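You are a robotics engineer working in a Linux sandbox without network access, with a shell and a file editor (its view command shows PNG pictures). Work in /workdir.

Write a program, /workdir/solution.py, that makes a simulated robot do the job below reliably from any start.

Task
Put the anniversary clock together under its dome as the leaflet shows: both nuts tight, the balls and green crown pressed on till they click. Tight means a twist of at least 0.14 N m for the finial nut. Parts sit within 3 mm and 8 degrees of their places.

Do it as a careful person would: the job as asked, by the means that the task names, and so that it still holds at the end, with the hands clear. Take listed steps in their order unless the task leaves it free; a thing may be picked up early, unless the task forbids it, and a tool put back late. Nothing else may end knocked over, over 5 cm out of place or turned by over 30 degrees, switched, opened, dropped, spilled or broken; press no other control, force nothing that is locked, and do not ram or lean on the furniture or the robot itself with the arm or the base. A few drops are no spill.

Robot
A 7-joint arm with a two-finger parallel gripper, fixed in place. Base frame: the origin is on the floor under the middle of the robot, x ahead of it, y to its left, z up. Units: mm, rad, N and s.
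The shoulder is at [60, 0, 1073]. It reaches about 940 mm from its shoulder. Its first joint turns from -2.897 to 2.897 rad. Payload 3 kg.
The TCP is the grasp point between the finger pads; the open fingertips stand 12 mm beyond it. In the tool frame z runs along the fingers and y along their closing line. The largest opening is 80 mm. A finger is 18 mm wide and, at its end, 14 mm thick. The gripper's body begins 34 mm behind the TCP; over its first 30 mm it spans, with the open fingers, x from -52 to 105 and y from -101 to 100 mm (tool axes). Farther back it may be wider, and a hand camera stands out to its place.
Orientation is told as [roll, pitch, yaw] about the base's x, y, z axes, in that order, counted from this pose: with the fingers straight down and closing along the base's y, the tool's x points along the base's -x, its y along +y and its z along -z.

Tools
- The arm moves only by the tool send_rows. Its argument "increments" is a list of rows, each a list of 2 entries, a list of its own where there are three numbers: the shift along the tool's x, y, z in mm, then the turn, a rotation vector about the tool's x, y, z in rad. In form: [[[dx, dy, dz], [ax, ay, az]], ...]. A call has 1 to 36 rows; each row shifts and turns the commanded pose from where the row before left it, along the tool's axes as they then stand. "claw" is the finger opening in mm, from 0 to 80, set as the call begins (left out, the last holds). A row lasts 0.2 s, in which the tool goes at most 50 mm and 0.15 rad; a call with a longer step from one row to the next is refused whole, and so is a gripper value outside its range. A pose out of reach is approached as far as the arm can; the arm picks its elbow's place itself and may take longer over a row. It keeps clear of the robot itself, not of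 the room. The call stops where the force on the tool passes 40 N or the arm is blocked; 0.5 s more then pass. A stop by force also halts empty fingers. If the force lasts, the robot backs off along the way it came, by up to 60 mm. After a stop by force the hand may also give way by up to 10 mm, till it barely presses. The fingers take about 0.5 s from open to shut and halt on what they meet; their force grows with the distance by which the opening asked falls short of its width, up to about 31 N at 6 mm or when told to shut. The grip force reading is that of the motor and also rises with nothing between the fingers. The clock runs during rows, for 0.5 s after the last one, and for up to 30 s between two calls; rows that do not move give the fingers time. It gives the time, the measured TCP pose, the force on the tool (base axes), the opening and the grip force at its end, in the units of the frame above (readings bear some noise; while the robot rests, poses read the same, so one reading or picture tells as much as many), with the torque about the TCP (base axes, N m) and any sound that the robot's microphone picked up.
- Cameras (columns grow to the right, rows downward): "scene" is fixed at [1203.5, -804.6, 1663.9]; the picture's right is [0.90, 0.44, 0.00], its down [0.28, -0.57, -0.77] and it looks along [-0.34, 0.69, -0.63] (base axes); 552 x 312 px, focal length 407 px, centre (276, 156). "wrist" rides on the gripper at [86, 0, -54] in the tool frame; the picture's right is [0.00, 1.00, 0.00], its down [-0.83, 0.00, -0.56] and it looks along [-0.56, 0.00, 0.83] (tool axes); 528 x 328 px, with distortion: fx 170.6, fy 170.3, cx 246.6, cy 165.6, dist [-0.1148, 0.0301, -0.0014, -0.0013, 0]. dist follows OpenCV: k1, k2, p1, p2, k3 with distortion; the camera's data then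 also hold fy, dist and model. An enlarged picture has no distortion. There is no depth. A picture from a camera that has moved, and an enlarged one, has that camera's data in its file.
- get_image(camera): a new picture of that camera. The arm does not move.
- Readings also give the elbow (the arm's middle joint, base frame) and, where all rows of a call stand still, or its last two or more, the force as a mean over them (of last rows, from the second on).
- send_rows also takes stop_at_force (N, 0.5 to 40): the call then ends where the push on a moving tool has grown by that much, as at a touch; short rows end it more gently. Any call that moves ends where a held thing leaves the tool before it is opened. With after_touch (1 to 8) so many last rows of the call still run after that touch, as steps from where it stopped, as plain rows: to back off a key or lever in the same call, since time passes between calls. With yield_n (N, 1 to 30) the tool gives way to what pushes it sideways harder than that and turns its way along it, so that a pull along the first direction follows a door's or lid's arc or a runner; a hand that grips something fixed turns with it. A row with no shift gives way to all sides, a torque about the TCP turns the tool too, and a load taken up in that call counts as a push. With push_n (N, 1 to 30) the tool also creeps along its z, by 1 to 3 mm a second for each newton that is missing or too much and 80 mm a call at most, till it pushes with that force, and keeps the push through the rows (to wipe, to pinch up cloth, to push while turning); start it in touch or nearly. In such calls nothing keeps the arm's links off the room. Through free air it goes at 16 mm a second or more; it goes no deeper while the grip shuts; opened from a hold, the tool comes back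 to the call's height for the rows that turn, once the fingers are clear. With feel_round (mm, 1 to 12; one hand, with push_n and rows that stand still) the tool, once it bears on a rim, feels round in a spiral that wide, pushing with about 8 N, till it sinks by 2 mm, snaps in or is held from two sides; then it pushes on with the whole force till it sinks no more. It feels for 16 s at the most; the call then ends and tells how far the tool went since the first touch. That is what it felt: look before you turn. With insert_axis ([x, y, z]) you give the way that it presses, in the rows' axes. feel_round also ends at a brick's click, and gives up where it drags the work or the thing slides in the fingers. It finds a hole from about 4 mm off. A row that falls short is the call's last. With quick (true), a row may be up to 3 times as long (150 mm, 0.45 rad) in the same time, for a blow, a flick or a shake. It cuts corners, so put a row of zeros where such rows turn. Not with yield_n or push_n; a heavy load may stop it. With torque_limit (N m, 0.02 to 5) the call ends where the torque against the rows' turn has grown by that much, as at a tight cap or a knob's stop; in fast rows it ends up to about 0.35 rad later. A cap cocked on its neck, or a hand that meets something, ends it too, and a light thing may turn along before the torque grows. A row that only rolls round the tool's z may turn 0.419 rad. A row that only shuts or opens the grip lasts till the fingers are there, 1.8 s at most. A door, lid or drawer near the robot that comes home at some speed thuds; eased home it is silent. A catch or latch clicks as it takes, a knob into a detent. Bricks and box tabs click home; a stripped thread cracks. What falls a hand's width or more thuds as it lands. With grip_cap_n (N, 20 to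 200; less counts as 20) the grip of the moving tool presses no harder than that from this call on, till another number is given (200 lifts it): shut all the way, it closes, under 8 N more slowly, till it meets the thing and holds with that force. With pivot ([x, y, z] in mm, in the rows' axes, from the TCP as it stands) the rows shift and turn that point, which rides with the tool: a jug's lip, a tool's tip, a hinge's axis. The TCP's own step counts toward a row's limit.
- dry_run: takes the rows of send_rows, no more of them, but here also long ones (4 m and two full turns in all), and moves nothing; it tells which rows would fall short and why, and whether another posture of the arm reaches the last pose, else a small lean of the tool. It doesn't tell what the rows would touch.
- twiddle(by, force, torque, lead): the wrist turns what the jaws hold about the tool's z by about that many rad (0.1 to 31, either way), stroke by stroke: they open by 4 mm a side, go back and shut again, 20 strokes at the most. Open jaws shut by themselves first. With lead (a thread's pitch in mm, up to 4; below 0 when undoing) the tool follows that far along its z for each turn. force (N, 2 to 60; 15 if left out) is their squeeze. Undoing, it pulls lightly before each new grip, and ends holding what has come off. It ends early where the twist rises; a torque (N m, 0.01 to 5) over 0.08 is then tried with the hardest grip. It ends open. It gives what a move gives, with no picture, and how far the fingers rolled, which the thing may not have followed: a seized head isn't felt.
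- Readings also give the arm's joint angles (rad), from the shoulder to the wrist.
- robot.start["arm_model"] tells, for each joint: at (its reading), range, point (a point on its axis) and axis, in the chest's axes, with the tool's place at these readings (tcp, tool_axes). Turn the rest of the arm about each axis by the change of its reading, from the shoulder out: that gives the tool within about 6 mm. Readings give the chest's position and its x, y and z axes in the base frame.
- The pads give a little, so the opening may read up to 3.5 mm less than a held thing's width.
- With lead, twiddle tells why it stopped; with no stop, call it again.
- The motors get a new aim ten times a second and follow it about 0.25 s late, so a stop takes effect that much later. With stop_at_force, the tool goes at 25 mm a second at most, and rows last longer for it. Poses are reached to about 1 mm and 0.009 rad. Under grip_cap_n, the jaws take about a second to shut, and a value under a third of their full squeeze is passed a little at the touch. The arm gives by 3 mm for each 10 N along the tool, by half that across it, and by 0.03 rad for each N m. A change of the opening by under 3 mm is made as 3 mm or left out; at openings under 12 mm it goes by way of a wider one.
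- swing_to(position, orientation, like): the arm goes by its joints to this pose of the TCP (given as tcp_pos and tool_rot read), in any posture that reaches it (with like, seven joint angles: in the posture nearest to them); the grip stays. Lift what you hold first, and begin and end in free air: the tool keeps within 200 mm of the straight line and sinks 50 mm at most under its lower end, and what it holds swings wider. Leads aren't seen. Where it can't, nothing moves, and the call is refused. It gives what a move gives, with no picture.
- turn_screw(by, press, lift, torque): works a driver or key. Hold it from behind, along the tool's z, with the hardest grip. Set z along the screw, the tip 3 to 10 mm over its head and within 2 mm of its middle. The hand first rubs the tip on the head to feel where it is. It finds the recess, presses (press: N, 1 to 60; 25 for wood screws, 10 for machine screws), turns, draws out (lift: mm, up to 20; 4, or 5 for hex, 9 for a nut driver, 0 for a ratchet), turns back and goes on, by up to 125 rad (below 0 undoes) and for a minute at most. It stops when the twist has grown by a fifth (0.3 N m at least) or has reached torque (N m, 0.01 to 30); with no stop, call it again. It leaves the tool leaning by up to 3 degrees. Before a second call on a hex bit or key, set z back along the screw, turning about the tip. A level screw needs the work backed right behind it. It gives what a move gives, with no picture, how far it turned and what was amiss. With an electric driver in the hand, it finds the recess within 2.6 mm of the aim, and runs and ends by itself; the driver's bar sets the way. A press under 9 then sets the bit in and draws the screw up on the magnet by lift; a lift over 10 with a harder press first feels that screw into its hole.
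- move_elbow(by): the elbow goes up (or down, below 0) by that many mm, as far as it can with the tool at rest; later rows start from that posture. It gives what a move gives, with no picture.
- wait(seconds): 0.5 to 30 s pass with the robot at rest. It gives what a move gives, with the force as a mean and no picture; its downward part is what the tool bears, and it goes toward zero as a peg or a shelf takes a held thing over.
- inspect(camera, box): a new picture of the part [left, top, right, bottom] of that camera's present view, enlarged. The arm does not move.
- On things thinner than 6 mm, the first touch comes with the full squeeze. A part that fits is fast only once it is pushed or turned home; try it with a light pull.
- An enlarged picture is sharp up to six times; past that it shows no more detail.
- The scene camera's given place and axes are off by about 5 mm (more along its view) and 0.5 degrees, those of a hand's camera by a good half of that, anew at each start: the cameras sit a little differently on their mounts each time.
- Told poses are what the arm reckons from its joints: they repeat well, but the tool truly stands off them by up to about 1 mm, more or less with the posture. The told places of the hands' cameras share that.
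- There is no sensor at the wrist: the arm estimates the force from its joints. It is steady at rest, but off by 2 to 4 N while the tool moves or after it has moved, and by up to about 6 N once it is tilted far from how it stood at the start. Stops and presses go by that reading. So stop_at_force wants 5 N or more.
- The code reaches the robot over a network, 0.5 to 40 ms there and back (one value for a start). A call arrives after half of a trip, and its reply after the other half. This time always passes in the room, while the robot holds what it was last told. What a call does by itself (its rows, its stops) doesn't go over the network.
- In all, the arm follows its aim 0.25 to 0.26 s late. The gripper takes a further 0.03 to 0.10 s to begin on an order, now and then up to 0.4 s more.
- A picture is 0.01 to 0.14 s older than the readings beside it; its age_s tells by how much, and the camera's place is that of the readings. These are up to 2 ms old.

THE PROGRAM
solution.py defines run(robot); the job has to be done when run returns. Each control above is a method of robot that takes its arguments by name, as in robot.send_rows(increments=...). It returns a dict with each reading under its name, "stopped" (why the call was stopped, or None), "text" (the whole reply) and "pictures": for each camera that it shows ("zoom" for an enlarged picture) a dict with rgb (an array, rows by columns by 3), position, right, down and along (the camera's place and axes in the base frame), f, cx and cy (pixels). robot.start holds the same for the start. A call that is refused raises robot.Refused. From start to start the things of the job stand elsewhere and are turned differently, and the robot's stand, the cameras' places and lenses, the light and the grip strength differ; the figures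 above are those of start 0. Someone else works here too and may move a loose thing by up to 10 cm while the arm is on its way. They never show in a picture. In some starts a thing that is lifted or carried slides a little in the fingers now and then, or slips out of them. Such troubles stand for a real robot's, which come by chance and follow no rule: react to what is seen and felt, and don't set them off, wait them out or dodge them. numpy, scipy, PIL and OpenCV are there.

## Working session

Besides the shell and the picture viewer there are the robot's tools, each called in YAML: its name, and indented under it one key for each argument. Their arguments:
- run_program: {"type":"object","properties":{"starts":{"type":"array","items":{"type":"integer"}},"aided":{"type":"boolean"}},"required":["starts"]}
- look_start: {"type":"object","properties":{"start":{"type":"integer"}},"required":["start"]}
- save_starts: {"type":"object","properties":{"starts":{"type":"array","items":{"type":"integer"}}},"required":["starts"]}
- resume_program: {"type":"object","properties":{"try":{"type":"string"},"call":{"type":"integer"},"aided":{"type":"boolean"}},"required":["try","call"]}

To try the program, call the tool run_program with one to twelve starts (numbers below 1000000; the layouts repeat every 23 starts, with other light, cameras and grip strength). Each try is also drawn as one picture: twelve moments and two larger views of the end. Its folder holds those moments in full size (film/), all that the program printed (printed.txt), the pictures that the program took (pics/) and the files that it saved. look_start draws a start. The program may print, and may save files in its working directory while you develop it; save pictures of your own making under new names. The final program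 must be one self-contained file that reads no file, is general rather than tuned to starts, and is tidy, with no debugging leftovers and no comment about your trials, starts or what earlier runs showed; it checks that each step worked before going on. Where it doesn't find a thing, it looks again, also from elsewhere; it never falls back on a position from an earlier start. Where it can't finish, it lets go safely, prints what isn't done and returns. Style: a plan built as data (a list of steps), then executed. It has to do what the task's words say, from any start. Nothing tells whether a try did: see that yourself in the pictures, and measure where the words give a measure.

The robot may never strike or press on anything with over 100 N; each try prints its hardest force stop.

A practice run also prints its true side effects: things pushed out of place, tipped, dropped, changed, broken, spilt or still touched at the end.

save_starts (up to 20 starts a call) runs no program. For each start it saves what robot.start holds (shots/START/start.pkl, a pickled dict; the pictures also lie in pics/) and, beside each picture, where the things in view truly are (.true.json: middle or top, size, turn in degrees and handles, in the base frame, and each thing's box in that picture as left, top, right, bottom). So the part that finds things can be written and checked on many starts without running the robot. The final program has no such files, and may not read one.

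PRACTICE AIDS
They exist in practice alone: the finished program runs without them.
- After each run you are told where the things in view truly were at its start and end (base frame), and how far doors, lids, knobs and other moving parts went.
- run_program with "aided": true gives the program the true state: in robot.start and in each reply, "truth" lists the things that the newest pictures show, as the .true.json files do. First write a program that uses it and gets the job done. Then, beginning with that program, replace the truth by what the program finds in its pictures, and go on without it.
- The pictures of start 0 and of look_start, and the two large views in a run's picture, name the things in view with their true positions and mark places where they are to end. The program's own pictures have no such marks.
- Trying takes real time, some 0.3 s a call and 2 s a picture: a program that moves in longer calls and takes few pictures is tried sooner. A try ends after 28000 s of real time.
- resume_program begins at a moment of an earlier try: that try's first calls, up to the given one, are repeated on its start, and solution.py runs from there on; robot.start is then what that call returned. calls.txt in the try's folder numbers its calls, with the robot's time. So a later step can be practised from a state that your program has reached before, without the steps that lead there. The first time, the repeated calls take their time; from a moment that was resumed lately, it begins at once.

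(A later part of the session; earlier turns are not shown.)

```bash
cd /workdir && wc -l src/*.py && cat dev/build.sh && cat src/i_eyes.py
```

```text
   309 src/a_geometry.py
    88 src/b_parts.py
   250 src/c_vision.py
   166 src/d_arm.py
    87 src/e_camera.py
   224 src/f_room.py
   297 src/g_planner.py
   213 src/h_chart.py
   226 src/i_eyes.py
   454 src/j_worker.py
    62 src/y_plan.py
  2376 total
#!/bin/bash
# build.sh [extra files]: concatenates src into solution.py
cd /workdir; cat src/[a-z]_*.py "$@" > solution.py; python3 -m py_compile solution.py


# ---------------------------------------------------------------------------
# Looking: over the whole table, and at single things from close by
# ---------------------------------------------------------------------------

AGREES = 0.25
OVERVIEW_HEIGHT = 390.0
OVERVIEW_BOXES = [(left, top, left + 200, top + 124) for left in (47, 247) for top in (0, 120)]


class Eyes:
    def __init__(self, arm, camera, room, planner):
        self.arm, self.camera, self.room, self.planner = arm, camera, room, planner
        self.foot = np.array([*arm.joints.shoulder[:2], room.table])
        self.sector = self.table_sector(View(arm.robot.start["pictures"]["scene"]))

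    def table_sector(self, view):
        """The first and last heading from the robot under which the table, the bluest thing there, lies in reach."""
        headings = np.radians(np.arange(-150, 151, 2))
        pixels = view.project(self.foot + np.arange(350, 901, 25)[:, None] * np.array([[level(way)] for way in headings]))
        blue = sample(view.tones, pixels)[..., 1] < np.percentile(view.tones[..., 1], 8) + 0.13
        found = headings[(blue & view.shows(pixels)).mean(1) > 0.25]
        return (found.min(), found.max()) if len(found) > 15 else (headings.min(), headings.max())

    def overlook(self, way, distance):
        self.planner.travel(hand_at(self.foot + level(way) * distance + Z * OVERVIEW_HEIGHT, way, 0.3))
        self.camera.take()

    def chart(self, first, last, distance):
        """Picture the table from a row of high viewpoints between two headings."""
        ways = np.linspace(first, last, int(np.ceil((last - first) / 0.45)) + 1)
        views = []
        for way in ways if self.arm.angles[0] < ways.mean() else ways[::-1]:
            self.overlook(way, distance)
            views += [self.camera.take(box) for box in OVERVIEW_BOXES]
        return Chart(views, table_tones(views), self.room.table)

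    def charts(self, near=None):
        """Charts from ever other viewpoints, the first round a given point, each with the score to ask for in it."""
        if near is not None:
            way = heading(near - self.foot)
            yield self.chart(way - 0.25, way + 0.25, np.clip(gap(near, self.foot) - 30, 400, 640)), 1.0
        for inset, distance in ((0.2, 585), (0.05, 640), (0.35, 450)):
            yield self.chart(self.sector[0] + inset, self.sector[1] - inset, distance), 0.65

    def survey(self):
        """Learn how the camera sits, and find everything on the table."""
        arm, camera, room = self.arm, self.camera, self.room
        arm.follow([raised(arm.pose, max(room.table + OVERVIEW_HEIGHT - arm.pose[2, 3], 0))])
        self.overlook(np.mean(self.sector), 585)
        for opening in (24, 80):
            arm.grip(opening)
            camera.sight_fingers()
        camera.find_fingers()
        camera.calibrate()
        wanted = sum(SEARCH_ROUNDS, ())
        for chart, least in self.charts():
            room.bare_points = np.r_[room.bare_points, chart.bare_points()]
            search(chart, room, wanted, least)
            if not room.missing(wanted):
                break
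        if room.missing(PARTS):
            raise Trouble("not found: " + ", ".join(kind.name for kind in room.missing(PARTS)))
        base = room.all(BASE)[0]
        views = [self.look_at(base) for _ in self.tour(base, 3, 260)]
        base.pose = camera.calibrate(self.locate(base, views)[0], views)
        base.built, base.fast, base.doubt = True, True, 0.0
        for thing in room.standing(base):
            thing.pose = raised(thing.pose, base.pose[2, 3] - room.table)
        room.table = base.pose[2, 3]

    def find_again(self, thing):
        """Search for a lost thing, first where it last was."""
        room = self.room
        for chart, least in self.charts(thing.middle):
            if thing.members:
                clock = room.group(BASE)
                chart.cover(room.standing(*room.built()))
                score, found = max(candidates(chart, clock.kind, room) or [(0, None)], key=lambda entry: entry[0])
                if score > least:
                    twins = [found.pose @ quarter(k) for k in (0, 2)]
                    room.put(clock, min(twins, key=lambda pose: angle_between(pose[:3, 0], clock.pose[:3, 0])))
                    return
            else:
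                search(chart, room, [thing.kind], least)
                if not room.missing([thing.kind]):
                    return
        raise Trouble(f"the {thing.kind.name} can't be found")

    def tour(self, thing, count, distance=None, **options):
        """Take the hand to some viewpoints on the thing, pausing at each."""
        viewpoints = self.planner.viewpoints(thing, distance or 150 + 1.2 * thing.kind.shape.radius, **options)
        for pose, angles in itertools.islice(viewpoints, count + 4):
            try:
                self.planner.travel(pose, angles)
            except NoWay:
                continue
            yield pose
            count -= 1
            if not count:
                return

    def look_at(self, thing, border=12):
        """An enlarged picture of the thing from where the hand is."""
        view = self.camera.aimed_at(thing.corners, border)
        if self.room.held:
            self.room.held.pose = self.camera.tool_in(view) @ inverse(self.room.grasp.pose)
        view.screens += [(other.kind.shape, other.pose) for other in self.room.things
                         if other is not thing and other not in thing.members and other.kind is not DOME]
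        return view

    def in_sight(self, thing):
        points = carry(thing.pose, thing.kind.shape.skin[::5])
        return self.camera.lens.shows(self.camera.pixels_from(self.arm.pose, points)).mean() > (
            0.2 if thing.kind is LEAFLET else 0.6)

    def neighbours(self, thing):
        """The loose things that the hand comes near when it takes this one."""
        return [other for other in self.room.standing(thing, *self.room.built())
                if distance_from(other, [thing.middle])[0] < (125 if other.kind.shape.high[2] > 40 else 45)]

    def locate(self, thing, views):
        """The pose near its present one in which a standing thing suits the pictures best, and how well each agrees.
        Beside the board or the rest, the platform may lean on it or lie flat."""
        shape, spin = thing.looks, 1.0 * (thing.kind.turns < ROUND or thing.tilt > 0.1)
        level_pose = frame(thing.pose[:3, 3], Z * heading(thing.pose[:3, 0]))

        def fitted(pose, sink, lean):
            pose = best_match(shape, swung(pose, Z, thing.middle, 1.3 / shape.radius, 4 if spin else 0), views,
                              flat_grid(8, 0.5), 0.7 if len(views) > 1 else 0.4)
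            slips = [own_slip(shape, pose, view) for view in views] if len(views) > 1 else None
            return refine(shape, pose, views, [3, 3, sink, lean, lean, spin * 3 / shape.radius], reaches=(0.8, 0.5, 0.3),
                          slips=slips, slacks=[0.6] * len(views) if slips else None)

        if thing.kind is PLATFORM and not thing.built and props_under(thing, self.room.things):
            pose, supports = fitted(fitted(thing.pose, 2.0, 0.05)[0], 2.0, 0.05)
            if Thing(PLATFORM, pose).corners[:, 2].min() > self.room.table - 3.5:
                return pose, supports
            return fitted(raised(level_pose, self.room.table - level_pose[2, 3]), 0.3, 0.0)
        if any(member.kind is PENDULUM for member in thing.members):
            return fitted(level_pose, 0.7, 0.01)
        return fitted(thing.pose, 0.7 if thing.built or thing.kind is BASE else 0.3, 0.0)

    def measure(self, thing, viewpoints=0):
        """Measure a thing and its neighbours from some new viewpoints, or else from where the hand is.
        What seems to be gone gets a look of its own before it counts as lost."""
        watched = {other: [] for other in [thing] + self.neighbours(thing)}
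        for _ in self.tour(thing, viewpoints) if viewpoints else [None]:
            for other, views in watched.items():
                if other is thing or self.in_sight(other):
                    views.append(self.look_at(other))
        if not watched[thing]:
            if thing.doubt >= GLIMPSED:
                self.room.lose(thing)
            raise NoWay(f"there is no view of the {thing.kind.name}")
        gone = [other for other, views in watched.items() if views and not self.update(other, views)]
        doubted = [other for other in gone if other is not thing or not viewpoints]
        here, angles = self.arm.aim, self.arm.angles
        for other in doubted:
            views = [self.look_at(other) for _ in self.tour(other, 2)]
            if views and self.update(other, views):
                gone.remove(other)
        for other in gone:
            self.room.lose(other)
        if gone:
            raise Trouble(f"the {gone[0].kind.name} is not where it was")
        if doubted and not viewpoints:
            self.planner.travel(here, angles)

    def update(self, thing, views):
        """Note the pose that the pictures give; through the held dome, only a plain change.
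        Tells whether they show the thing there."""
        views = [view for view in views if len(view.outline(thing.looks, thing.pose)[0]) > 25]
        if not views:
            return True
        pose, supports = self.locate(thing, views)
        if supports[-1] < AGREES and np.mean(supports) < 1.5 * AGREES:
            return False
        if self.room.held not in self.room.all(DOME) or gap(pose[:3, 3], thing.pose[:3, 3]) > 5:
            self.room.put(thing, pose)
        thing.doubt = min(thing.doubt, 0.5 if len(views) > 1 else 1.5)
        return True

    def check_held(self):
        """Measure how the held part sits in the fingers: it may have slid down or swung about the closing line.
        The platform, held by its pins, may also have twisted."""
        thing = self.room.held
        thing.pose = self.arm.pose @ inverse(self.room.grasp.pose)
        view = self.look_at(thing, 20)
        shape, tool = thing.kind.shape, self.camera.tool_in(view)
        pads, closing = carry(tool, Z * 3.5), tool[:3, 1]
        slides = np.arange(-10, 14, 0.4)[:, None] * unit(closing * closing[2] - Z)
        swing, best = 0.05 * (thing.kind is not BALL), (AGREES, None)
        searches = [(closing, 4, swing / 10), (closing, 20, swing / 10)] if swing else [(closing, 0, 0.0)]
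        for axis, count, twist in searches + [(tool[:3, 2], 12, swing)] * (thing.kind is PLATFORM):
            pose = best_match(shape, swung(thing.pose, axis, pads, min(1.2 / shape.radius, 0.06), count), [view], slides, 0.3)
            pose, (support,) = refine(shape, pose, [view], [2, 0.2, 2, twist, swing, twist], tool[:3, :3], pads)
            best = max(best, (support, pose), key=lambda entry: entry[0])
            if support > (0.76 if thing.kind is PLATFORM else 0.62):
                break
        if best[1] is not None:
            thing.pose, self.room.grasp = best[1], Hold(inverse(best[1]) @ tool, self.room.grasp.width)

    def height_over(self, part, highest=12.0):
        """How far above its noted pose a built-in part shows. Raises where it doesn't show there at all."""
        shape, views = part.kind.shape, [self.look_at(part, 20)]
        shifts = grid(*[np.arange(-1, 1.1, 0.5)] * 2, np.arange(-3, highest + 0.1, 0.5))
        for again in range(3):
            if again:
                self.measure(self.room.group(PENDULUM if part.kind in (PENDULUM, BALL) else BASE), 2)
                views = [self.look_at(part, 20) for _ in self.tour(part, 1 + again)]
            pose = best_match(shape, [part.pose], views, shifts * (1 + again, 1 + again, 1), 0.3)
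            height = pose[2, 3] - part.pose[2, 3]
            if edge_support(shape, pose, views)[0] > AGREES and (abs(height) < 1.6 or again):
                return height
        self.room.lose(part)
        raise Trouble(f"the {part.kind.name} is not on the clock")

    def hole_of(self, ball):
        """The way that a ball's hole points; None where it shows from no side."""
        self.measure(ball, 2)
        views = [self.look_at(ball) for _ in self.tour(ball, 2)]
        views += [self.look_at(ball) for _ in self.tour(ball, 8, 200, pitches=(-0.2, -0.35), row=0.45)]
        hole, support = find_hole(ball.pose, views)
        return hole if support > 0.36 else None
```

```bash
cd /workdir && cat src/h_chart.py src/f_room.py
```

```text
# ---------------------------------------------------------------------------
# Finding things on the table by their colours
# ---------------------------------------------------------------------------

# Each colour's tones (light, warm, green) beside the table's, and their spread.
COLOURS = {"table": ((-0.1, 0.0, 0.0), (0.3, 0.06, 0.04)),
           "pale": ((0.3, 0.27, 0.03), (0.5, 0.12, 0.04)),
           "wood": ((0.3, 0.69, 0.12), (0.25, 0.13, 0.04)),
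           "brass": ((-0.3, 1.05, 0.3), (0.4, 0.3, 0.12)),
           "green": ((-0.5, 0.15, 0.37), (0.4, 0.24, 0.12))}
FARTHEST = 1040.0


def table_tones(views):
    tones = np.concatenate([view.tones[::8, ::8].reshape(-1, 3) for view in views])
    return np.median(tones[tones[:, 1] < np.percentile(tones[:, 1], 15) + 0.1], axis=0)


def colour_shares(view, reference):
    """For each colour, how likely each pixel is to show it. Shiny parts may mirror other colours."""
    tones = view.softened(1.0) - reference.astype(np.float32)
    likely = {name: (1 + (((tones - np.float32(mean)) / np.float32(spread)) ** 2).sum(2) / 4) ** -3.5 / np.prod(spread)
              for name, (mean, spread) in COLOURS.items()}
    total = sum(likely.values())
    shares = {name: np.float32(value / total) for name, value in likely.items()}
    ground = shares["table"] + shares["wood"]
    for name in ("brass", "green"):
        shares[name] = 0.6 * shares[name] + 0.4 * (1 - ground)
    return dict(shares, any=1 - shares["table"], ground=ground)


class Chart:
    """Level maps, at any height, of the colours that some enlarged pictures show round a point of the table."""

    CELL = 3.0

    def __init__(self, views, reference, table):
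        self.views, self.shares = views, [colour_shares(view, reference) for view in views]
        self.clear = [np.ones(view.rgb.shape[:2], np.float32) for view in views]
        self.covered, seen = set(), []
        for view, shares, clear in zip(views, self.shares, self.clear):
            for shape, pose in view.screens:
                self.blank(view, clear, shape, pose)
            seen.append(view.on_plane(8 * np.argwhere((shares["table"] * clear)[::8, ::8].T > 0.7), table))
        low, high = np.percentile(np.concatenate(seen), (0.2, 99.8), axis=0).clip(-1200, 1200)
        self.origin = np.array([low[0] - 30, low[1] - 30, table])
        self.size = tuple(int((span + 60) / self.CELL) for span in (high - low)[:2])

    @staticmethod
    def blank(view, clear, shape, pose):
        for hull in shape.hulls:
            corners = cv2.convexHull(np.int32(np.clip(view.project(carry(pose, hull)), -2e4, 2e4)))
            cv2.fillConvexPoly(clear, corners, 0.0)
            cv2.polylines(clear, [corners], True, 0.0, 5)

    def cover(self, things):
        """Leave known things out of the maps, but for those that others may show on or through."""
        for thing in things:
            if thing not in self.covered and thing.kind not in (BOARD, REST, DOME):
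                self.covered.add(thing)
                for view, clear in zip(self.views, self.clear):
                    view.screens.append((thing.kind.shape, thing.pose))
                    self.blank(view, clear, thing.kind.shape, thing.pose)

    def layer(self, colour, height):
        """For each cell at this height, the share of the pictures in which it has the colour."""
        total = np.zeros((*self.size[::-1], 2), np.float32)
        for view, shares, clear in zip(self.views, self.shares, self.clear):
            corners = view.on_plane(grid([0, view.size[0]], [0, view.size[1]]), self.origin[2] + height)
            corners = np.clip((corners - self.origin)[:, :2] / self.CELL, 0, self.size).astype(int)
            (left, top), (right, bottom) = corners.min(0), corners.max(0)
            if right > left and bottom > top:
                lens = np.array([[view.focal[0], 0, view.centre[0]], [0, view.focal[1], view.centre[1]], [0, 0, 1]])
                first = self.origin + (left * self.CELL, top * self.CELL, height)
                mapping = lens @ view.pose[:3, :3].T @ np.c_[X * self.CELL, Y * self.CELL, first - view.eye]
                total[top:bottom, left:right] += cv2.warpPerspective(
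                    cv2.merge([shares[colour] * clear, clear]), mapping, (int(right - left), int(bottom - top)),
                    flags=cv2.INTER_LINEAR | cv2.WARP_INVERSE_MAP)
        return total[..., 0] / np.maximum(total[..., 1], 0.5)

    def bare_points(self):
        """Points of the table that are bare for some way round."""
        bare = cv2.erode(np.uint8(self.layer("table", 0) > 0.45), np.ones((25, 25)), borderValue=0)
        return self.origin + np.argwhere(bare[::10, ::10].T) @ np.array([X, Y]) * 10 * self.CELL

    def stencil(self, kind, pose, height):
        """Weights for the cells in the shape's section at this height, and for those in a band round it."""
        cells = int(kind.shape.radius / self.CELL) + 5
        steps = np.arange(-cells, cells + 1) * self.CELL
        points = grid(steps, steps, [height])
        if kind is DOME:
            outside = np.abs(np.hypot(*points.T[:2]) - DOME_SHAPE.high[0] + 1) - 2
        elif kind is LEAFLET:
            along, behind, _ = carry(inverse(pose), points).T
            outside = np.where(behind < 15, np.maximum(np.abs(along) - LEAFLET_SHAPE.high[0], -behind), np.inf)
        else:
            outside = kind.shape.outside(pose, points)
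        return [np.float32(zone / max(zone.sum(), 1)).reshape(len(steps), -1).T
                for zone in (outside < 0, (outside > 3) & (outside < 10))]

    def sites(self, kind, boards):
        """The likeliest places for things of this kind, each as how well its colour fits and the poses worth a try."""
        colours = kind.colour, "ground" if kind.holds and kind.colour != "any" else "table"
        cells = grid(*[np.arange(size) * self.CELL for size in self.size], [BOARD_TOP / 2]) + self.origin
        on_board = np.zeros(self.size[::-1], bool)
        for board in boards:
            on_board |= (BOARD_SHAPE.outside(board.pose, cells, 0) < 0).reshape(self.size).T

        @functools.cache
        def layer(colour, height):
            low = self.layer(colour, height)
            return np.where(on_board, self.layer(colour, height + BOARD_TOP), low) if boards else low

        choices, maps = [], []
        for rest in kind.rests:
            for poses in yaw_groups(kind, rest):
                pose = poses[len(poses) // 2]
                top = Thing(kind, pose).corners[:, 2].max()
                heights = kind.sections or ([8] if top < 25 else [3, round(0.5 * top), round(0.9 * top)])
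                maps.append(sum(cv2.filter2D(layer(colour, height), -1, weights, borderType=cv2.BORDER_CONSTANT)
                                for height in heights
                                for colour, weights in zip(colours, self.stencil(kind, pose, height))) / len(heights) - 1)
                choices.append(poses)
        maps = np.array(maps)
        best, found = maps.max(0), []
        while len(found) < kind.count + 4 and best.max() > 0.55 * (found[kind.count - 1][0] if len(found) >= kind.count else 0.1):
            row, column = np.unravel_index(np.argmax(best), best.shape)
            place = self.origin + np.array([column, row, 0]) * self.CELL
            fits = maps[:, max(row - 1, 0):row + 2, max(column - 1, 0):column + 2].max((1, 2))
            found.append((best[row, column], [shifted(pose, place) for poses, fit in zip(choices, fits)
                                              if fit > 0.8 * fits.max() for pose in poses]))
            cv2.circle(best, (int(column), int(row)), int(max(0.8 * kind.shape.radius, 15) / self.CELL), -1.0, -1)
        return found

    def views_of(self, thing):
        """The pictures that show most of a thing, and how many whole pictures of it they come to."""
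        points = carry(thing.pose, thing.kind.shape.skin[::7])
        shares = np.array([(view.shows(view.project(points)) * sample(clear, view.project(points))).mean()
                           for view, clear in zip(self.views, self.clear)])
        order = np.argsort(-shares * [view.scale(thing.middle) ** 0.3 for view in self.views])
        order = order[(np.cumsum(shares[order]) < 3.2) & (shares[order] > 0.3 * shares.max())]
        return [self.views[index] for index in order], shares[order].sum()


def yaw_groups(kind, rest):
    """A resting thing's poses at all its different headings, in groups that look much alike from afar."""
    turns = kind.turns if rest is UPRIGHT else 1
    if turns == ROUND:
        return [[resting(kind.shape, rest)]]
    reach = np.linalg.norm(Thing(kind, resting(kind.shape, rest)).corners[:, :2], axis=1).max()
    groups = int(np.clip(reach / 2, 12, 60) / turns + 0.5)
    steps = groups * int(np.ceil(2 * np.pi * max(reach, 15) / (5 * turns * groups)))
    return np.reshape([resting(kind.shape, frame(turn=Z * 2 * np.pi * k / (turns * steps)) @ rest)
                       for k in range(steps)], (groups, -1, 4, 4))


def props_under(part, things):
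    """The board or the rest, where the part may lie on it."""
    return [prop for prop in things if prop.kind in (BOARD, REST) and part.kind.pinch_at
            and distance_from(prop, [part.middle])[0] < part.kind.shape.radius + 3]


def identify(kind, poses, views, props):
    """The pose, near one of the given ones or on a prop above it, that suits the edges best, and how well."""
    shape = kind.shape
    loose = 1.0 * (bool(props) and kind is PLATFORM)
    lifts = np.arange(0, 20, 3.0) if loose else [0] + [BOARD_TOP for prop in props if prop.kind is BOARD]
    shifts = np.concatenate([flat_grid(6 + 0.15 * min(shape.radius, 50), 1.5) + Z * lift for lift in lifts])
    support = np.array([edge_support(shape, pose, views, shifts, 1.0) for pose in poses])
    tries = []
    for row in np.argsort(-support.max(1))[:3]:
        pose = shifted(poses[row], shifts[np.argmax(support[row])])
        spin = 0.1 * (kind.turns < ROUND or pose[2, 2] < 0.9)
        tries.append(refine(shape, pose, views, [3, 3, 4 * loose, 0.2 * loose, 0.2 * loose, spin],
                            reaches=(4.0, 2.0, 1.0, 0.6)[1 - int(loose or kind is LEAFLET):], worth=25)[0])
    return max(((edge_support(shape, pose, views)[0], pose) for pose in tries), key=lambda pair: pair[0])


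def candidates(chart, kind, room):
    """Things of this kind that the chart may show, each with a score from its colour and its edges."""
    found = []
    for fit, poses in chart.sites(kind, room.all(BOARD)):
        guess = Thing(kind, poses[0])
        views, sightings = chart.views_of(guess)
        support, pose = identify(kind, poses, views, props_under(guess, room.standing()))
        thing = Thing(kind, pose, doubt=GLIMPSED)
        mistakes = sum(other.kind is kind and gap(other.middle, thing.middle) < 6 for other in room.mistaken)
        if not kind.holds or gap(thing.middle, (0, 0)) < FARTHEST:
            found.append((support * min(sightings, 2) / 2 + fit - 0.3 * mistakes, thing))
    return found


def overlap(first, second):
    """Whether two things would stand in one another."""
    small, large = sorted((first, second), key=lambda thing: thing.kind.shape.radius)
    if gap(small.middle, large.middle) < 12 and not {small.kind, large.kind} & {BOARD, REST}:
        return True
    return (large.kind.shape.outside(large.pose, carry(small.pose, small.kind.shape.skin)) < -1).mean() > 0.15


SEARCH_ROUNDS = ((LEAFLET, BASE, BOARD, DOME), (REST, MOVEMENT), (PLATFORM, PENDULUM, PILLAR), (CROWN, NUT, FOOT, BALL))


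def search(chart, room, wanted, least):
    """Add to the room what it lacks of the wanted kinds and scores well enough in the chart, large things first."""
    for kinds in SEARCH_ROUNDS:
        chart.cover(room.standing())
        found = [entry for kind in room.missing(kinds) if kind in wanted for entry in candidates(chart, kind, room)]
        for score, thing in sorted(found, key=lambda entry: -entry[0]):
            if score > least and room.missing([thing.kind]) and not any(overlap(thing, other) for other in room.standing()):
                room.things.append(thing)


# ---------------------------------------------------------------------------
# Kinds of things, the ways to hold them, and what is known to stand where
# ---------------------------------------------------------------------------

ROUND = 24
GLIMPSED = 4.0
UPRIGHT, LYING = np.eye(4), frame(turn=Y * np.pi / 2)


@dataclass(eq=False)
class Hold:
    """A way to hold a part: the tool's pose in the part's frame, and the part's width there.
    play: how much narrower the part may turn out, where the fingertips only just reach its widest place."""
    pose: np.ndarray
    width: float
    cost: float = 0.0
    play: float = 0.0


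def holds(point, width, leans, depths, spins=range(0, 360, 360 // ROUND), cost=0.0, asides=(0,)):
    """Holds across a part's axis. The hand spins about the axis and leans (degrees) about its closing line; the
    gripped point lies one of the depths beyond the TCP (the first is the best) and maybe aside from the pads' middle."""
    return [Hold(frame(point, Z * np.radians(spin)) @ frame(turn=Y * np.radians(lean)) @ frame(turn=HAND_DOWN)
                 @ frame((aside, 0, -depth)), width, cost + 0.05 * abs(depth - depths[0]))
            for spin in spins for lean in leans for depth in depths for aside in asides]


@dataclass(eq=False)
class Kind:
    """turns: in how many equal steps about its axis it fits alike. rests: the turns in which it can lie.
    sections: the heights at which its colour is looked for. berth: the room to leave round it.
    holds: those to build it in with. pinch_at: where else it can be held to move it on the table."""
    name: str
    shape: Shape
    colour: str = "brass"
    count: int = 1
    turns: int = ROUND
    rests: tuple = (UPRIGHT,)
    either_way_up: bool = False
    sections: tuple = ()
    berth: float = 0.0
    holds: list = field(default_factory=list)
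    pinch_at: tuple = ()


BASE = Kind("base", BASE_SHAPE, turns=2, sections=(8,))
PENDULUM = Kind("pendulum", PENDULUM_SHAPE, turns=4, pinch_at=(Z * 48,),
                holds=holds(Z * 48, 14.7, (0, -15, 15, -30, 30, 45), (3.5,)))
BALL = Kind("ball", BALL_SHAPE, "pale", 4, sections=(12,), pinch_at=(Z * 8.3,),
            holds=holds(Z * 8.3, 19, (-10, 10, -17, 17, -25, 25, 35), (5, 7.5))
            + holds(Z * 8.3, 19, (-12, 12, 20), (7,), cost=0.7, asides=(-3.5, 3.5)))
FOOT = Kind("foot", FOOT_SHAPE, count=2, rests=(UPRIGHT, LYING), either_way_up=True, pinch_at=(Z * 7,),
            holds=holds(Z * 6, 21, (0, -15, 15), (7.5, 9.5)) + holds(Z * 7.5, 21, (-30, 30), (9,))
            + holds(Z * 6, 21, (-90, 90, -60, 60), (3.5, 7), cost=0.5))
PILLAR = Kind("pillar", PILLAR_SHAPE, "green", 2, rests=(UPRIGHT, LYING), either_way_up=True,
              pinch_at=(Z * 9, Z * 31, Z * 53), holds=holds(Z * 53, 15.7, (0, -90, 90), (3.5, 6))
              + holds(Z * 53, 15.7, (-15, 15, -30, 30, 45, 60, -60), (3.5, 7.5), cost=0.2))
PLATFORM = Kind("platform", PLATFORM_SHAPE, turns=2, sections=(3,), pinch_at=((-13, 0, 11), (13, 0, 11)),
                holds=holds(Z * 2, 34, (0, -15, 15), (11, 12.5), (0, 180))
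                + holds(Z * 11, 31, (0, -15, 15, -30, 30), (7, 9.5), (90, 270), cost=0.5)
                + holds(Z * 2, 34, (0,), (11, 12.5), (0, 180), cost=0.8, asides=(-28, 28)))
NUT = Kind("nut", NUT_SHAPE, count=2, rests=(UPRIGHT, LYING), pinch_at=(Z * 6.4, Z * 20),
           holds=holds(Z * 6.4, 19, (0, -90, 90), (3.5, 7))
           + holds(Z * 6.4, 19, (-75, 75, -60, 60), (5, 7.5), cost=1.0) + holds(Z * 6.4, 19, (45, -45), (5, 7.5), cost=2.2))
MOVEMENT = Kind("movement", MOVEMENT_SHAPE, "any", turns=1, sections=(6, 30, 55), pinch_at=(Z * 81.7,),
                holds=holds(Z * 54, 32.8, (0, -15, 15, -30, 30), (3.5,), (0, 180))
                + holds(Z * 41, 60, (-28, 28), (6,), (90, 270), cost=0.8))
CROWN = Kind("crown", CROWN_SHAPE, "green", rests=(UPRIGHT, frame(turn=Y * np.radians(97))), pinch_at=(Z * 7, Z * 19),
             holds=holds(Z * 9, 17, (0, -90, 90), (3.5, 5.5, 7))
             + holds(Z * 9, 17, (-75, 75, -60, 60, 45, -45), (5.5, 8), cost=1.0))
DOME = Kind("dome", DOME_SHAPE, "any", sections=(2,), berth=4,
            holds=holds(Z * 230, 23, (0, -15, -30, -45, -60), (3.5,)) + holds(Z * 230, 23, (15, 30, 45, 60), (3.5,), cost=0.8))
BOARD = Kind("board", BOARD_SHAPE, "wood", turns=2)
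REST = Kind("rest", REST_SHAPE, "any", turns=2, sections=(4,))
LEAFLET = Kind("leaflet", LEAFLET_SHAPE, "pale", turns=1, sections=(4,), berth=3)
COLUMN = Kind("robot's own column", Shape([Lathe([(100, -333), (100, 70)])], step=10.0), berth=10)
PARTS = (BASE, PENDULUM, BALL, FOOT, PILLAR, PLATFORM, NUT, MOVEMENT, CROWN, DOME)


@dataclass(eq=False)
class Thing:
    """doubt: by how far its pose may be off. built: it is on the clock. fast: nothing more is to be done to it.
    members: the things that it stands for, where it is a group. righted: a ball whose hole showed from no side."""
    kind: Kind
    pose: np.ndarray
    doubt: float = 0.0
    built: bool = False
    fast: bool = False
    members: tuple = ()
    righted: bool = False

    @property
    def middle(self):
        return carry(self.pose, self.kind.shape.middle)

    @property
    def corners(self):
        return carry(self.pose, np.concatenate(self.kind.shape.hulls))

    @property
    def looks(self):
        return LOOSE_BALL_SHAPE if self.kind is BALL and not self.built else self.kind.shape

    @property
    def tilt(self):
        return angle_between(self.pose[:3, 2], Z)


def beyond(corners, points):
    """How far the points lie outside the outline round some corners, as seen from above."""
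    outline = cv2.convexHull(np.float32(corners[:, :2]))
    return -np.array([cv2.pointPolygonTest(outline, (float(x), float(y)), True) for x, y, _ in points])


def distance_from(thing, points):
    return beyond(thing.corners, points)


def pinches(thing):
    """Holds from any side on a thing as it lies, closing about square on its surface."""
    skin, found = carry(thing.pose, thing.kind.shape.skin), []
    for rank, point in enumerate(carry(thing.pose, np.reshape(thing.kind.pinch_at, (-1, 3)))):
        for yaw, pitch, depth in grid(np.radians(range(0, 360, 15)), np.radians([0, -15, 15, -30, 30, 40]), (5, 8)):
            tool = hand_at(point, yaw, pitch) @ frame(-Z * depth)
            x, y, z = carry(inverse(tool), skin).T
            across = y[(np.abs(x) < 9) & (z < 12) & (z > -5)]
            inner = y[(np.abs(x) < 8) & (z < 9.5) & (z > -5)]
            askew = abs(np.sin(2 * angle_between(tool[:3, 1], thing.pose[:3, 2])))
            if askew < 0.6 and len(inner):
                play = np.ptp(across) - np.ptp(inner)
                cost = 1 + 2 * askew + 2 * abs(tool[:3, 1] @ thing.pose[:3, 2]) + 0.3 * rank + 0.05 * depth + 1.5 * (play > 4)
                found.append(Hold(inverse(thing.pose) @ tool @ frame(Y * (across.min() + across.max()) / 2), np.ptp(across),
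                                  cost, play))
    return found


class Room:
    """The things on the table, and the one in the hand with the hold on it. bare_points: where the table was seen.
    lost: what is to be searched for. mistaken: what was glimpsed from afar, and was not there at a closer look."""

    def __init__(self):
        self.table = 740.0
        self.things, self.lost, self.mistaken = [], [], []
        self.bare_points = np.zeros((0, 3))
        self.held, self.grasp = None, None

    def all(self, kind):
        return [thing for thing in self.things if thing.kind is kind]

    def loose(self, kind):
        return [thing for thing in self.all(kind) if not thing.built]

    def built(self):
        return [thing for thing in self.things if thing.built]

    def missing(self, kinds):
        return [kind for kind in kinds if len(self.all(kind)) < kind.count]

    def standing(self, *without):
        return [thing for thing in self.things if thing is not self.held and thing not in without]

    def group(self, kind):
        """As one thing: the pendulum with its balls, or the base with all that is fixed to it."""
        root = self.all(kind)[0]
        members = [thing for thing in self.built()
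                   if (thing.kind in (PENDULUM, BALL)) == (kind is PENDULUM) and thing.kind is not DOME]
        pieces = [(thing.kind.shape, inverse(root.pose) @ thing.pose) for thing in members]
        shape = Shape([solid for shape, pose in pieces for solid in placed(shape.solids, pose)],
                      [mark for shape, pose in pieces for mark in placed(shape.marks, pose)], kind.shape.step)
        return Thing(replace(kind, shape=shape), root.pose, built=True, members=tuple(members))

    def put(self, thing, pose):
        """Note a new pose. A group takes its members along, and the base all that is built on it."""
        change = pose @ np.linalg.inv(thing.pose)
        riders = self.built() if any(member.kind is BASE for member in thing.members) else thing.members
        for rider in riders:
            rider.pose = change @ rider.pose
        thing.pose = pose

    def lose(self, thing):
        """Note that a thing is not where it was thought to be."""
        self.lost.append(thing)
        if thing.doubt >= GLIMPSED:
            self.mistaken.append(thing)
        if thing in self.things:
            self.things.remove(thing)
        if thing is self.held:
            self.held = None


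class Obstacles:
    """Things and the table, as something to keep clear of."""

    FAR = 25.0

    def __init__(self, things, table, berth=lambda thing: thing.kind.berth + thing.doubt):
        self.table = table
        self.things = [(thing.middle, thing.kind.shape.radius, carry(thing.pose, thing.kind.shape.skin), berth(thing))
                       for thing in things]

    def clearance(self, shape, pose):
        """The least gap between the shape at this pose and the things."""
        middle, least = carry(pose, shape.middle), self.FAR
        for centre, radius, skin, berth in self.things:
            if np.linalg.norm(centre - middle) < shape.radius + radius + berth + self.FAR:
                least = min(least, shape.outside(pose, skin, least + berth).min() - berth)
        return least

    def headroom(self, shape, poses):
        """The gap between the shape and the table at each pose, less an allowance for errors in its turn."""
        corners = np.concatenate(shape.hulls)
        heights = poses[..., 2, :3] @ corners.T + poses[..., 2, 3:] - 0.025 * np.linalg.norm(corners, axis=1)
        return heights.min(-1) - self.table

    def link_clearance(self, links):
        """The least gap between the forearm, given as points, and the table or the things."""
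        least = links[..., 2].min() - self.table
        for centre, radius, skin, berth in self.things:
            near = links[np.linalg.norm(links - centre, axis=-1) < radius + LINK_RADIUS + berth + self.FAR]
            if len(near):
                least = min(least, cdist(near, skin[::4]).min() - berth)
        return least - LINK_RADIUS
```

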